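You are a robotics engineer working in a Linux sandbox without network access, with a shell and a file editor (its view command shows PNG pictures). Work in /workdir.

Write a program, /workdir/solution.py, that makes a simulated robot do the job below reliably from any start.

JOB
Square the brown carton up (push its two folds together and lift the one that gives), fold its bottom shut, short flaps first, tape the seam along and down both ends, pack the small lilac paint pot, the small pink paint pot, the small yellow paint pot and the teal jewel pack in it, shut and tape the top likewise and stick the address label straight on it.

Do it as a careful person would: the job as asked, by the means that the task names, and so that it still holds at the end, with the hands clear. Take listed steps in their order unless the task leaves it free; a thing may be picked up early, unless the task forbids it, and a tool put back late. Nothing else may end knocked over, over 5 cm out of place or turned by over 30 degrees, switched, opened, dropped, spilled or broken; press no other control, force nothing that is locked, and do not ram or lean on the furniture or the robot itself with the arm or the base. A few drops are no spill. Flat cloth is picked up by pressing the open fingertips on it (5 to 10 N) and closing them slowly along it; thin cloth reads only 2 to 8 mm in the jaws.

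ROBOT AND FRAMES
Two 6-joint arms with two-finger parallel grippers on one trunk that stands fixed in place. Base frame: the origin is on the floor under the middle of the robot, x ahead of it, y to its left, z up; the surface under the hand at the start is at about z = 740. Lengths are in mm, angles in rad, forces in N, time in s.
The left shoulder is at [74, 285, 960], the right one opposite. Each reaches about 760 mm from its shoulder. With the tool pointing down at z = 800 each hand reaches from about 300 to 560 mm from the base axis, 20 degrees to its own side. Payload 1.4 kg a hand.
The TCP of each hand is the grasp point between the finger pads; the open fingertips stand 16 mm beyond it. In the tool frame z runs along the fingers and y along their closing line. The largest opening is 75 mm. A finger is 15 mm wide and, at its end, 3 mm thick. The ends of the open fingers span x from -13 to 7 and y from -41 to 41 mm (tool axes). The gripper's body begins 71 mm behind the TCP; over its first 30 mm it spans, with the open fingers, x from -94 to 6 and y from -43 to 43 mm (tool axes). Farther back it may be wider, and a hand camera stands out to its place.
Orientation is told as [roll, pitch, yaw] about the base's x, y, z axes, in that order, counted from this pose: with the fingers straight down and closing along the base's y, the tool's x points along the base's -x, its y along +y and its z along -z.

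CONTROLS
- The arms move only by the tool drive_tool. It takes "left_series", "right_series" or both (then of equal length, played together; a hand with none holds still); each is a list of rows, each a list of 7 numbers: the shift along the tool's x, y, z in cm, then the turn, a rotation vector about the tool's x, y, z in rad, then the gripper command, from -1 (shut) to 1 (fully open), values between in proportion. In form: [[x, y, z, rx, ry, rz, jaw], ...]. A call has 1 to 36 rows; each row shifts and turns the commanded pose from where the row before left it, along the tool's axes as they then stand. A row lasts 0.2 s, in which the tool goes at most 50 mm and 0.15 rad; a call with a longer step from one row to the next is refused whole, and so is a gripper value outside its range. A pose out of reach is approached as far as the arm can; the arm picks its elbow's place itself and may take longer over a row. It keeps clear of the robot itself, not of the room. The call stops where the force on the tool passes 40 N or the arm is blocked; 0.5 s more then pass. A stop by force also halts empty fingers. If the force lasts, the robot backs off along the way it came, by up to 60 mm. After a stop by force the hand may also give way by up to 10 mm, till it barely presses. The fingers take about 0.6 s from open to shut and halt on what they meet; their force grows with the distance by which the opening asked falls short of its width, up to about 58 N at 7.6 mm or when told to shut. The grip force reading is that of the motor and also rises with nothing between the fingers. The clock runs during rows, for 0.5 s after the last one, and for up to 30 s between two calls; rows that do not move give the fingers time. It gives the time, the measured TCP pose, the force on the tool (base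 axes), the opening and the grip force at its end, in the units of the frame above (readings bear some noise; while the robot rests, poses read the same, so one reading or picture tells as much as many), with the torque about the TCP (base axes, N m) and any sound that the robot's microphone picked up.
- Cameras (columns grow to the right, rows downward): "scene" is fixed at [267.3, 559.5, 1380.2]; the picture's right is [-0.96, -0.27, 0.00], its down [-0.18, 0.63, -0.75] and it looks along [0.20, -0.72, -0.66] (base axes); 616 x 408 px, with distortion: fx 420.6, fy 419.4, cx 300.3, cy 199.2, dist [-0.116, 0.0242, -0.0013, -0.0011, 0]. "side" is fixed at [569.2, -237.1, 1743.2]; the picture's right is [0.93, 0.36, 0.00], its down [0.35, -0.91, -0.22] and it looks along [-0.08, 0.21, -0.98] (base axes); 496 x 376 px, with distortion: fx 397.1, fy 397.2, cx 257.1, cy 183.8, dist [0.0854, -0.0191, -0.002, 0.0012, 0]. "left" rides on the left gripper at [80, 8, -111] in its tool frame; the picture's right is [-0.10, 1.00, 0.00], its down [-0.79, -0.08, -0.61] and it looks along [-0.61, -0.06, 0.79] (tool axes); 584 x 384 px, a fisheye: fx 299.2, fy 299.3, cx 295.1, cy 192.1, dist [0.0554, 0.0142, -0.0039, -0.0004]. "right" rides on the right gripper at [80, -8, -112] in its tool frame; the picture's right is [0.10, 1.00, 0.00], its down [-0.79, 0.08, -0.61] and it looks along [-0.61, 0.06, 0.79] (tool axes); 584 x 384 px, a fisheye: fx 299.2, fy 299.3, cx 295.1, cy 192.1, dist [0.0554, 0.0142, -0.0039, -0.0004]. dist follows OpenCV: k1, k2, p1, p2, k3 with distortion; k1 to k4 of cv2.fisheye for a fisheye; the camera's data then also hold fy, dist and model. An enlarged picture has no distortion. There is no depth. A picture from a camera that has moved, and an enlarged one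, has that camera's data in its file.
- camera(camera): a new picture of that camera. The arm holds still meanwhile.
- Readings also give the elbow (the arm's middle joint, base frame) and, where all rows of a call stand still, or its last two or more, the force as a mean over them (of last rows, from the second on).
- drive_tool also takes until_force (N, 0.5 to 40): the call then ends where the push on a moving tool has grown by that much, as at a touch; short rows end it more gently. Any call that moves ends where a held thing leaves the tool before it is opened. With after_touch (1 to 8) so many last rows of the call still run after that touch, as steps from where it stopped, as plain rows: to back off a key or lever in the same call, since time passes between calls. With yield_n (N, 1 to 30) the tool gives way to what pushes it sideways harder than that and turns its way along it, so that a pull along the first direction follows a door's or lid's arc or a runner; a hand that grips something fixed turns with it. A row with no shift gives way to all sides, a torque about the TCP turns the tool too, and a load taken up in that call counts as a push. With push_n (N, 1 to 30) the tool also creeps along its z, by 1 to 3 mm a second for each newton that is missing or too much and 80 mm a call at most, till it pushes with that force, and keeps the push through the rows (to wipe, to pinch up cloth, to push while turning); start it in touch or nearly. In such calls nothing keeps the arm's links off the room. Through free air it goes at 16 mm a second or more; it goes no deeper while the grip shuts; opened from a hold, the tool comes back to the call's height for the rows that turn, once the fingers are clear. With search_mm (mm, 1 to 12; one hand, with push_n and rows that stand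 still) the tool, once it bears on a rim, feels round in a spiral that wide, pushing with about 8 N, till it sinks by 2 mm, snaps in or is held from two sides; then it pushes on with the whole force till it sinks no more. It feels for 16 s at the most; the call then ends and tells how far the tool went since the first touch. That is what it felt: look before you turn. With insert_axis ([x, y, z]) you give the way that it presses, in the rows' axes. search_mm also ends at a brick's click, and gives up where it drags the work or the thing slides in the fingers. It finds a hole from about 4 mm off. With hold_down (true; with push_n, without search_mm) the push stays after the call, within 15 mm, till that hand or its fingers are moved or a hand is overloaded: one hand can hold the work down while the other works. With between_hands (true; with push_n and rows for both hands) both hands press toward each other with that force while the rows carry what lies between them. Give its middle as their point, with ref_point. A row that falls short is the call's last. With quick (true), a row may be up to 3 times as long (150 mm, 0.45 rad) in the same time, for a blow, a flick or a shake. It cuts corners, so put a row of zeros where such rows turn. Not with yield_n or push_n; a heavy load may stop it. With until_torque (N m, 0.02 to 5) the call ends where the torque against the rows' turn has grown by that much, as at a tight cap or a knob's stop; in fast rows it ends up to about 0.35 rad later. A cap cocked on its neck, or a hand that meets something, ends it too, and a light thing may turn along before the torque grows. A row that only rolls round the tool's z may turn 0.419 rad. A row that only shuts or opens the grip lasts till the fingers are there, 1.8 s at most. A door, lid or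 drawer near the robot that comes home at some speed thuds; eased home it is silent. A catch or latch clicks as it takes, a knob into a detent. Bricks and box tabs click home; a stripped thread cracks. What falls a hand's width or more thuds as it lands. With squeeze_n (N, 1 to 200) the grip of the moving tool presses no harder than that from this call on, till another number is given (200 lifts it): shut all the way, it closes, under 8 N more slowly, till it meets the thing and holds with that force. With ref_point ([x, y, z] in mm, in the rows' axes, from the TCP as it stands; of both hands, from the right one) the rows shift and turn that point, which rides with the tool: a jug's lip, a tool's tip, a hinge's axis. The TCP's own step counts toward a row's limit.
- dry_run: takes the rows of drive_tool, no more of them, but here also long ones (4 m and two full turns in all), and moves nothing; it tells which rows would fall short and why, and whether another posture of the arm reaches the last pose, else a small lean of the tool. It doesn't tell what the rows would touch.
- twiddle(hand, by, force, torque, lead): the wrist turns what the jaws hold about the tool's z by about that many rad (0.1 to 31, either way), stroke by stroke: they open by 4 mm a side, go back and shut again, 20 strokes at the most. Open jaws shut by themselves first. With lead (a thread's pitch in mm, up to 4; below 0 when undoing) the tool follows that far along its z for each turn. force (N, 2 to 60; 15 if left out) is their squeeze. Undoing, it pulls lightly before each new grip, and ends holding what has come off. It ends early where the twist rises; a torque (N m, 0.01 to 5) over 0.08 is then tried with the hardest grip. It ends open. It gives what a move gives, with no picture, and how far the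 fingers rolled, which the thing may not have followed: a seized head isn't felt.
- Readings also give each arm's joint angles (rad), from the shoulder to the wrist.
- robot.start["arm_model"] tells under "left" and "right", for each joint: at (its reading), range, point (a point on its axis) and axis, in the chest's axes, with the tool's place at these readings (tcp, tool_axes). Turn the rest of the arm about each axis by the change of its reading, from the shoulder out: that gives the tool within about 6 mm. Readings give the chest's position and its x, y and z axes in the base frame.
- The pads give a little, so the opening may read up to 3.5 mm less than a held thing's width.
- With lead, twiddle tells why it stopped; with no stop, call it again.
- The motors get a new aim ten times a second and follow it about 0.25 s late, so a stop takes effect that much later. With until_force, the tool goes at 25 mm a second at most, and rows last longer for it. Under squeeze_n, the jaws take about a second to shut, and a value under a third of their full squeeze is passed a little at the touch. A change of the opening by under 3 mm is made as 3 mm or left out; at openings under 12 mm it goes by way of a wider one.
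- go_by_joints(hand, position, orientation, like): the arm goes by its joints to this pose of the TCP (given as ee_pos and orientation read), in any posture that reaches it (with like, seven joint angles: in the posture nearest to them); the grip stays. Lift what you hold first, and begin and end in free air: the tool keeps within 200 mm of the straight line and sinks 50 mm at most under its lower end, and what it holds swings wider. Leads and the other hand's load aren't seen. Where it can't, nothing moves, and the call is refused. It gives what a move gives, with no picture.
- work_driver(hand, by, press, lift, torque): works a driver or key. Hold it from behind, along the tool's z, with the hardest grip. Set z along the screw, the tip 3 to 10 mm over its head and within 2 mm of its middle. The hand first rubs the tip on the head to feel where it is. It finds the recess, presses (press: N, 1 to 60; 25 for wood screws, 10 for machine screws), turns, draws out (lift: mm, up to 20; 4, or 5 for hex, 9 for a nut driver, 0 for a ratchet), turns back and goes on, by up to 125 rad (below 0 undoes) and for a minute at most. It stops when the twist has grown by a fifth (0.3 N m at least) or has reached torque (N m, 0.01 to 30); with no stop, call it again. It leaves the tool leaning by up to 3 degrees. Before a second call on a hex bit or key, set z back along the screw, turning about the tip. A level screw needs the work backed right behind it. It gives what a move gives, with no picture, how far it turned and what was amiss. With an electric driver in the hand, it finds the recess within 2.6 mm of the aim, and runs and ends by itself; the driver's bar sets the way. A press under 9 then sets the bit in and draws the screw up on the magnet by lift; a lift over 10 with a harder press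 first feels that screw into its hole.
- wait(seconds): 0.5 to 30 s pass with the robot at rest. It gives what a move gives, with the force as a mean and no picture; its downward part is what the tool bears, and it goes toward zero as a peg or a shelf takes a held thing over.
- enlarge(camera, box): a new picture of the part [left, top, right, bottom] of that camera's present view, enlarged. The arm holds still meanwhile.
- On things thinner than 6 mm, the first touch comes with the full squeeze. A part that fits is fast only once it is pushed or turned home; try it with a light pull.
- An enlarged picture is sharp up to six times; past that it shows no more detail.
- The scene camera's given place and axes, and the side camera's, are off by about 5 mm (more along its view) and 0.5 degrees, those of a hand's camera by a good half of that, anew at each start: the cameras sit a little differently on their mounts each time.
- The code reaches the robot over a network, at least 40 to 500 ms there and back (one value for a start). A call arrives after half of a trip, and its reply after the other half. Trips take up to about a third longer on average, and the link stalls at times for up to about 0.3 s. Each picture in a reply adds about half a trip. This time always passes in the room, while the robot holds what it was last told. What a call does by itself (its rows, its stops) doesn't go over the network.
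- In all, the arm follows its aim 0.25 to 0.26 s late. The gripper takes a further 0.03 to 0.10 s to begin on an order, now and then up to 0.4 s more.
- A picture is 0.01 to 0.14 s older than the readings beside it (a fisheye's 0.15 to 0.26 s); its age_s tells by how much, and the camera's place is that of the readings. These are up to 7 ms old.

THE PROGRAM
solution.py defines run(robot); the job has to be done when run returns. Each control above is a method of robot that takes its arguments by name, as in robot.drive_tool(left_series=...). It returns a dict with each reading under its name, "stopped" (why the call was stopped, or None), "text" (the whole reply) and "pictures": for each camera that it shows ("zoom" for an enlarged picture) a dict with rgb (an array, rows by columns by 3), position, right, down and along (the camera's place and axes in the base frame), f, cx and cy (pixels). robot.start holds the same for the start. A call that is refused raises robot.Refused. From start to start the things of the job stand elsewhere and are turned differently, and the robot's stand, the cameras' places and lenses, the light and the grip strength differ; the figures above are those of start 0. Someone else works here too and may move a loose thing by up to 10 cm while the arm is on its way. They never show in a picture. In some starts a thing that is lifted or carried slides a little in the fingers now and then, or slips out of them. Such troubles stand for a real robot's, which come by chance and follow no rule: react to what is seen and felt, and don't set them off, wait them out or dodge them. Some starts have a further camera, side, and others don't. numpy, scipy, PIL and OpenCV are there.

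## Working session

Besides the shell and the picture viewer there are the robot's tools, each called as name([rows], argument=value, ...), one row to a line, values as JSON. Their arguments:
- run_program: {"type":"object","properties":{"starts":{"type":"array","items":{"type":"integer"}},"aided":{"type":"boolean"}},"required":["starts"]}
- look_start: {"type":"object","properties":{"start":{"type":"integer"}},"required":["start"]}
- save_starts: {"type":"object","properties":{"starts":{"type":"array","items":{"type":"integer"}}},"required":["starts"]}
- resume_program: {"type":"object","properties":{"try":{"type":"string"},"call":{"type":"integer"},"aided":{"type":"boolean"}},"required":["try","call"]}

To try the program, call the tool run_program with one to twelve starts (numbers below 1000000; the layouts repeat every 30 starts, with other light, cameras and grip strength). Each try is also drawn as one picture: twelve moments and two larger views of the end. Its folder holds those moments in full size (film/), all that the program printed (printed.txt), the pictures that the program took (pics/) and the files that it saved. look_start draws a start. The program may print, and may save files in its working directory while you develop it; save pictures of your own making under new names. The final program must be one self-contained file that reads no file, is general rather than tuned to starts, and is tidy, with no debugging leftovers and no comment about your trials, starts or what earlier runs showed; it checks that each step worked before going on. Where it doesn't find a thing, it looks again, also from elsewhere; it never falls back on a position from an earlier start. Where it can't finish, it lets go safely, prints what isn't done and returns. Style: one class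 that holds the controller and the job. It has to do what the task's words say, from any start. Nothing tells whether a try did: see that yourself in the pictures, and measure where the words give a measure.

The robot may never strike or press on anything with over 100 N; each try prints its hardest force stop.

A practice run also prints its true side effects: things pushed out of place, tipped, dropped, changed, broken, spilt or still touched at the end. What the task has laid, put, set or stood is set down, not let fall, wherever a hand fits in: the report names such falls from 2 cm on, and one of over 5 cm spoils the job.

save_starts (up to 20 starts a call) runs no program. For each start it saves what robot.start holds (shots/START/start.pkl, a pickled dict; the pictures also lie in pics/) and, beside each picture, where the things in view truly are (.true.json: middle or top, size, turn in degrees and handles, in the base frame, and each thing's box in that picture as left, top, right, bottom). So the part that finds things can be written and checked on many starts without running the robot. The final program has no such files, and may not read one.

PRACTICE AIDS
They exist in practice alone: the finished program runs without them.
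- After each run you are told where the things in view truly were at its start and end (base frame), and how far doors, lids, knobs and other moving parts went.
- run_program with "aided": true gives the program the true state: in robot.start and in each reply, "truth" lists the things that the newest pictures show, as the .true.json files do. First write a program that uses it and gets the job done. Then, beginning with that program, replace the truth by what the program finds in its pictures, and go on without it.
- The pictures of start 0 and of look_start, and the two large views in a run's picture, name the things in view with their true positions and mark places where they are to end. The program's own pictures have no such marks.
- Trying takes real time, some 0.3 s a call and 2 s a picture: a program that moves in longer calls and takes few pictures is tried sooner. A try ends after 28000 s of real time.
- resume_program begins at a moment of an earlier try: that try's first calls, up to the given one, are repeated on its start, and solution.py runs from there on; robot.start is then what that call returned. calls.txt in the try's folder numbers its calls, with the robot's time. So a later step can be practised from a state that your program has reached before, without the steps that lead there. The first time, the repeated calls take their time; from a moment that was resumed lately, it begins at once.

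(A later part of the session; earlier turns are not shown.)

```bash
cd /workdir; ls; wc -l src/*.py; cat build.sh; cat x/tp.py; cat x/e2.py
```

```text
__pycache__
build.sh
dev
log.txt
pics
runs
shots
solution.py
src
start0
v
x
   274 src/a_math.py
    76 src/b_const.py
   300 src/b_see.py
   282 src/c_motion.py
   190 src/d_calib.py
   143 src/e_find.py
   118 src/f_plan.py
   175 src/g_goods.py
   148 src/h_erect.py
   133 src/i_fold.py
   291 src/j_tape.py
   112 src/k_pack.py
    72 src/l_label.py
    53 src/m_job.py
     4 src/z_run.py
  2371 total
#!/bin/bash
# build.sh [experiment.py] : solution.py = src/* (+ dev tail + experiment); dev/S.py = importable copy
cd /workdir
cat src/[a-y]_*.py dev/tail.py > dev/S.py
if [ -n "$1" ]; then cat dev/S.py "$1" > solution.py; else cat src/[a-z]_*.py > solution.py; fi
python3 -m py_compile solution.py
def mk(s, side):
    c = s.places['carton']; top, (grip, axes) = c.shape[0] + 1.7, s.gun_grip; cargo = gun_cargo(grip, axes)
    def roller(x, z, tilt, ahead=0, down=0):
        G = turn('y', tilt) @ vec([0, -1, 0], [0, 0, 1], [-1, 0, 0])
        return carried(c, [Way(vec(x, side, top + z) + G @ (grip - ROLLER), G @ axes, 0, vec(ahead, 0, -down), cargo)])[0]
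    def go(*pts, step=5, hold=0, pic=False):
        s.heard = ''; st = s.move(left=[roller(*p) for p in pts], step=step, hold=hold)
        if pic: s.call('camera', camera='scene')
        p, R = s.pose('left'); G = turn('z', c.yaw); A = G.T @ R @ axes.T
        log(f'#{s.n}', pts[-1], 'at', ((p + R @ s.contact['left'] - c.at - top * UP) @ G).round(), 'lean %.0f' % math.degrees(math.atan2(-A[0, 0], -A[2, 0])), 'F', (vec(s.reply['left_ft_force']) @ G).round(), s.heard, st or '')
        if pic: s.bl()
    return roller, go
def walls_seen(s):
    c = s.places['carton']; G = turn('z', c.yaw); z = c.shape[0] - 25
    for sgn in (-1, 1):
        P = c.at + G @ vec(sgn * 114, 0, z); best = []
        for hand in HANDS:
            for az in range(-120, 121, 15):
                for tilt in (20, 40, 60):
                    for off in (-40, -20, 0, 20, 40):
                        R = aim(az, tilt); o, A = s.mount[hand]; d = R @ A @ unit(vec(math.tan(deg(off)), -.25, 1)); w = Way(P - 250 * d - R @ o, R, OPEN)
                        sc = -sgn * d @ G[:, 0]
                        if sc > .25 and s.solve(hand, w)[1] > .1: best.append((sc, hand, w))
        for sc, hand, w in sorted(best, key=lambda b: -b[0]):
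            if s.ease(hand, [w]) > 14:
                s.travel(hold=5, **{hand: w}); s.look(hand); log('wall', sgn, hand, '%.2f' % sc, s.n); s.stand_by(hand); break
def run(robot):
    s=Dev(robot); spying(s); carry_on(s)
```

```bash
cd /workdir; cat src/j_tape.py
```

```text
    # ------------------------------------------------------------ the tape gun
    # It lies with its handle toward the robot, but tapes only when held with the hand turned half round.
    # So it is first swung round on the table, to a rest where the hand can take it either way.

    @staticmethod
    def gripping(hand, azimuth, tilt):
        way = Way(HANDLE + vec(min(tilt, 0) * 1.5, 0, 0), aim(azimuth, tilt), 55, STILL)
        return [shifted(way, 75 * UP)], [shifted(way, 35 * UP)], [way]

    def hold_gun(self, p, R):
        """Note the left hand's pose in the frame of the gun that it holds."""
        self.gun_grip = p, R
        self.load['left'] = 4.3, (vec(-127, 33, 765) - p) @ R
        self.contact['left'] = (ROLLER - p) @ R
        self.cargo['left'] = gun_cargo(p, R)

    def holds_gun(self):
        """Whether the left hand still has it; if not, the hand makes way and the gun is looked for."""
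        if 18 < self.width('left') < 27:
            return True
        self.drop_gun(self.gun_under_hand())
        self.inspect('tape gun', ['left'])
        return False

    def gun_under_hand(self):
        (p, R), (grip, axes) = self.pose('left'), self.gun_grip
        yaw = bearing(R @ axes[0])
        return Place((p - turn('z', yaw) @ grip) * (1, 1, 0), yaw)

    def drop_gun(self, place):
        self.load['left'], self.cargo['left'], self.contact['left'] = None, None, 10 * UP
        self.gun_grip = GUN_GRIP
        self.move(left=Way(force=STILL), hold=1)
        self.grip('left', 55)
        self.note('tape gun', place)
        self.move(left=shifted(self.goal['left'], 75 * UP), step=15)

    def grasp_gun(self, recipe, styles):
        """Take the gun by its handle and lift it a little; False if it does not come."""
        plan = self.approach('tape gun', {'left': (recipe, styles)})
        self.follow(plan, 1, step=15)
        self.settle('left')
        self.follow(plan, 2, step=6)
        self.settle('left', tries=1)
        self.grip('left', 0, squeeze_n=200)
        place, (p, R) = self.forget('tape gun'), self.pose('left')
        G, planned = turn('z', place.yaw), plan['left'][2][0]
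        self.hold_gun(((p - place.at) @ G) * (1, 0, 1) + HANDLE * (0, 1, 0), G.T @ planned.R)
        if 18 < self.width('left') < 27:
            self.move(left=shifted(self.goal['left'], 22 * UP), step=6, hold=2)
        return self.holds_gun()

    def lay_gun(self, place):
        way = carried(place, [Way(*self.gun_grip, 0, STILL)])[0]
        if norm(self.goal['left'].p - way.p) > 30:
            self.travel(left=shifted(way, 60 * UP))
        if self.holds_gun():
            self.move(left=[shifted(way, 22 * UP), shifted(way, 4 * UP)], step=8)
            self.settle('left', tries=1)
            self.goal['left'] = way
            self.drop_gun(place)

    def swing_gun(self, station):
        def carrying(hand, *style):
            legs = self.gripping(hand, *style)
            return (*legs, towed(legs[2][0], self.places['tape gun'], station))

        start = self.places['tape gun']
        if self.grasp_gun(carrying, [(0, tilt) for tilt in GUN_TILTS]):
            way = Way(self.gun_grip[0] + 22 * UP, self.gun_grip[1], 0, STILL)
            ways = carried(start, towed(way, start, station))
            for part in (ways[1:3], ways[3:]):
                self.move(left=part, step=14, swing=.07)
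                if not self.holds_gun():
                    return
            self.lay_gun(station)
            self.locate('tape gun', ['left'])

    def fetch_gun(self):
        """Take the gun with the hand turned half round."""
        either = [{'left': (self.gripping, styles)} for styles in ([(180, 6)], [(0, tilt) for tilt in GUN_TILTS])]
        feet = vec([(-230, 33, 0), (-105, 90, 0), (-105, 20, 0), (-45, 20, 0)])
        yaw = 70 + self.table.yaw / 3
        ideal = Place(vec(310, 290 + self.table.yaw, 0) - turn('z', yaw) @ HANDLE * (1, 1, 0), yaw)
        for _ in range(4):
            self.position('tape gun', self.swing_gun, ideal, range(-24, 17, 8), either, feet)
            self.gun_rest = self.places['tape gun']
            if self.grasp_gun(self.gripping, [(180, 6)]):
                return
        raise Trouble('the tape gun does not come up')

    def return_gun(self):
        """Put the gun back as it lay at first."""
        for _ in range(4):
            now = self.inspect('tape gun', ['left'])
            if norm(now.at - self.gun_home.at) < 20 and abs(now.yaw - self.gun_home.yaw) < 8:
                return
            self.swing_gun(self.gun_home)
        raise Trouble('the tape gun is not back in its place')

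    def feel_gun(self):
        """Measure how the gun sits in the hand; the scene camera has the last word on where its roller is."""
        (p, R), (grip, axes) = self.pose('left'), self.gun_grip
        views = [view._replace(at=grip + axes @ R.T @ (view.at - p), R=axes @ R.T @ view.R)
                 for view in map(self.look, ('left', 'scene'))]
        place = max((fit(views, held_gun, Place(STILL, 0, (pitch, 0)), (4, .5, 3, 3), 8) for pitch in (0, -8, 8, 16, 24)),
                    key=lambda place: place.match - .004 * abs(place.shape[0]))
        place = fit(views, held_gun, place, (3, .5, 3, 3), 6)
        if place.match > .3:
            place = fit(views[1:], held_gun, place, (1, .7, 3, 3), 8)
            swung = turn('z', place.yaw) @ turn('y', place.shape[0])
            origin = place.at + turn('z', place.yaw) @ (HANDLE + place.shape[1] * UP) - swung @ HANDLE
            self.hold_gun((grip - origin) @ swung, swung.T @ axes)

    # ------------------------------------------------------------ taping
    # The tape sticks only where the roller presses on the seam. It is heard to rip off the roll as it is laid,
    # and to snap where the strip parts.

    def roller(self, x, z, tilt, ahead=0, down=0):
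        """The way that has the roller's middle at x along the seam and z above it, the gun leaning ahead by the tilt."""
        grip, axes = self.gun_grip
        G = turn('y', tilt) @ vec([0, -1, 0], [0, 0, 1], [-1, 0, 0])
        middle = vec(x, 0, self.places['carton'].shape[0] + 1.7 + z)
        return Way(middle + G @ (grip - ROLLER), G @ axes, 0, vec(ahead, 0, -down))

    def rolling(self, hand, drift=0):
        """The gun's start and its farthest poses; the drift allows for the carton's giving way to the right."""
        stops = ((-160, 75, 0), (-150, 21, 20), (-143, -58, 18), (-126, -58, 8), (-104, 12, 12), (100, 12, 46), (134, 6, 56),
                 (125, -70, 58), (132, -70, 25), (154, -70, 30), (154, 50, 30))
        cargo = gun_cargo(*self.gun_grip)
        first, *rest = (shifted(self.roller(*stop), vec(0, -drift, 0), cargo=cargo) for stop in stops)
        return [first], rest

    def barring(self, hand, azimuth):
        """The shut right fingers lie across both long flaps: first ahead of the roller, then behind it."""
        top = self.places['carton'].shape[0] + 1.7

        def bar(x, angle, force=0, lift=0, back=0):
            R = aim(azimuth, np.interp(angle, (45, 90), (78, 86)))
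            across = np.interp(angle, (45, 90), (37, 25)) / math.sin(deg(azimuth)) - back
            point = vec(x, 0, top + FLAP * math.cos(deg(angle)) + lift) + across * heading(azimuth)
            return Way(point - R @ vec(7, 0, 16), R, 0, -force * UP)

        def leave(x):
            return [bar(x, 90), bar(x, 90, lift=20), bar(x, 90, lift=45, back=90)]

        return ([bar(48, 45, lift=55)], [bar(48, 45, lift=18)], [bar(48, a, np.interp(a, (45, 90), (3, 18))) for a in (45, 58, 68, 78, 90)],
                leave(48), [bar(-30, 90, lift=45, back=90), bar(-30, 90, lift=22), bar(-30, 90, 18)], leave(-30))

    def taping(self, drift=10):
        return {'left': (self.rolling, [(drift,)]), 'right': (self.barring, [(73,), (68,), (64,), (81,)])}

    def roller_at(self):
        """Where the roller is: along the seam, to its left and above it."""
        p, R = self.pose('left')
        return (p + R @ self.contact['left'] - self.seam.at) @ turn('z', self.seam.yaw) - (self.places['carton'].shape[0] + 1.7) * UP

    def correct_seam(self, shift):
        self.seam = self.seam._replace(at=self.seam.at + turn('z', self.seam.yaw) @ shift)

    def roll(self, *stops, lays=False, step=5, **options):
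        """Take the roller through some stops, steering it toward the seam; returns whether it laid tape."""
        rips, self.stop = self.heard.count('rip'), stops[-1]
        ways = [shifted(self.roller(*stop), vec(0, self.steer, 0)) for stop in stops]
        if self.move(left=carried(self.seam, ways), step=step, **options):
            raise Trouble('the tape gun is held up')
        self.steer = np.clip(self.steer - .5 * self.roller_at()[1], -7, 7)
        laid = self.heard.count('rip') > rips
        if lays and (not laid or 'snap' in self.heard):
            raise Trouble('the tape does not stick all along')
        return laid

    def round_edge(self, stops, sense):
        """Take the roller up (1) or down (-1) round an edge of the carton, and see that it gets there."""
        self.roll(*stops, step=6, hold=2)
        x, z, tilt = stops[-1][:3]
        for more in np.arange(1, 8) * .8:
            if (z - self.roller_at()[2]) * sense < 7:
                return
            self.roll((x, z, tilt, .5 + .7 * more * (sense < 0), -sense * more), hold=2)
        raise Trouble('the roller does not get round the edge')

    def tape_near_end(self, press):
        """Start the tape low on the near wall, and roll it up and on to the flaps."""
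        self.roll((-150, 21, 20), (-143, -58, 18), step=18)
        self.settle('left')
        self.heard = ''
        taken = self.roll((-131, -58, 11, 1), (-126, -58, 8, press), hold=3)
        if not self.roll((-126, -26, 13, press)) and not taken:
            raise Trouble('the tape does not take')
        self.heard = ''
        for z in range(-20, 11, 5):
            laid, at = self.roll((-126, z, min(20, 24 + z * .4), press)), self.roller_at()
            if at[2] > (-28 if laid else -11):
                break
        if at[0] < -119:
            self.correct_seam(vec(max(at[0] + 125.5, -6), 0, 0))
        self.round_edge([(-127, z, 20, 1), (-125, 14, 18, .5), (-107, 16, 14, .5)], 1)
        self.roll((-105, 12, 12, .5, 4), (-104, 12, 12, .5, 10), (-50, 12, 12, .5, 12), lays=True)

    def tape_top(self):
        for x, tilt in ((-8, 22), (34, 36), (76, 46)):
            self.roll((x, 12, tilt, .5, 12), step=8, lays=True)

    def tape_far_end(self, press):
        """Roll the tape over the far edge and down the wall, then tip the gun back till its blade cuts."""
        for x in range(92, 130, 4):
            self.roll((x, 12, 46, .5, 9))
            if self.roller_at()[0] > 97:
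                break
        self.correct_seam(UP * np.clip(self.roller_at()[2] - 11, -8, 8))
        for z in (-13, -19, -25):
            self.round_edge([(104, 12, 48, .5, 1.5), (118, 13, 52, .5, .5), (135, 6, 56)] * (z == -13) + [(135, z, 58)], -1)
            self.settle('left')
            self.roll((125, z, 58, -press), hold=3)
            if self.roller_at()[0] > 120:
                break
        self.roll((125, -36, 58, -press))
        self.roll((125, -70, 58, -press), lays=True)
        if self.roller_at()[2] > -44:
            raise Trouble('the roller does not get down the wall')
        for force in press * vec(1, 1.25, 1.5):
            self.roll(*((x, -70, tilt, -force) for x, tilt in ((125, 45), (127, 35), (132, 25))), hold=2)
            if 'snap' in self.heard:
                return

    def lift_gun(self):
        x, z, tilt = self.stop[:3]
        out = x + np.sign(x) * 22 * (z < 0)
        stops = (x, z, tilt), (out, z, 20 if x < 0 else 30), (out, 50, 20 if x < 0 else 30)
        self.move(left=carried(self.seam, [self.roller(*stop) for stop in stops]), step=10)

    def tape_seam(self, aside, press):
        """One run of the gun, so far to the left of where the seam is seen."""
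        self.stand_by('right')
        self.travel(hold=4, left=carried(self.places['carton'], self.rolling('left')[0])[0])
        if not self.holds_gun():
            raise Trouble('the tape gun has slipped out')
        self.feel_gun()
        plan, place = self.approach('carton', self.taping(0)), self.places['carton']
        self.follow(plan, 1, ['right'], step=15)
        self.settle('right', tries=1)
        self.follow(plan, 2, ['right'], step=7, hold=4)
        self.expect(90, 90)
        self.seam = self.note('carton', self.track(self.pictures_of(self.middle('carton')), 'carton') or self.places['carton'])
        bar, self.steer = self.moved_along(plan, place, self.seam)['right'], 0
        self.correct_seam(vec(0, aside, 0))
        retreat = bar[2][::-1] + bar[1] + bar[0]
        try:
            self.tape_near_end(press)
            self.move(right=bar[3], step=15)
            retreat = bar[3][-1]
            self.tape_top()
            self.move(right=bar[4], step=12, hold=1)
            retreat = bar[5]
            self.tape_far_end(press)
        finally:
            self.lift_gun()
            self.move(right=retreat, step=12)

    def tape(self):
        """Run the gun over the seam until a strip lies on it from end to end."""
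        for aside, press in ((0, 6.5), (-6, 7.5), (7, 7.5), (-12, 8), (13, 8)):
            if self.cargo['left'] is None:
                self.set_up(28, range(-12, 19, 6), [self.taping()])
                self.fetch_gun()
            try:
                return self.tape_seam(aside, press)
            except Trouble as trouble:
                print(f'Taping once more: {trouble}')
                self.stand_by('right')
                self.read_flaps(47, 90)
        raise Trouble('the tape does not stick')

    def close(self, later, sweep=0):
        """Fold and tape the end that is up, at a place that also suits the task that follows."""
        rim = round(self.places['carton'].shape[0])
        if max(self.places['carton'].shape[2::2]) < 30:
            self.fold_shorts()
        if min(self.places['carton'].shape[2::2]) < 30:
            self.fold_longs([self.taping(), later], sweep)
        if self.taped != rim:
            self.tape()
            self.taped = rim
        if self.cargo['left'] is not None:
            self.stand_by('right')
            self.lay_gun(self.gun_rest)
        if min(self.inspect('carton').shape[2::2]) < 75:
            self.taped = None
            raise Trouble('the taped flaps have come up again')
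```

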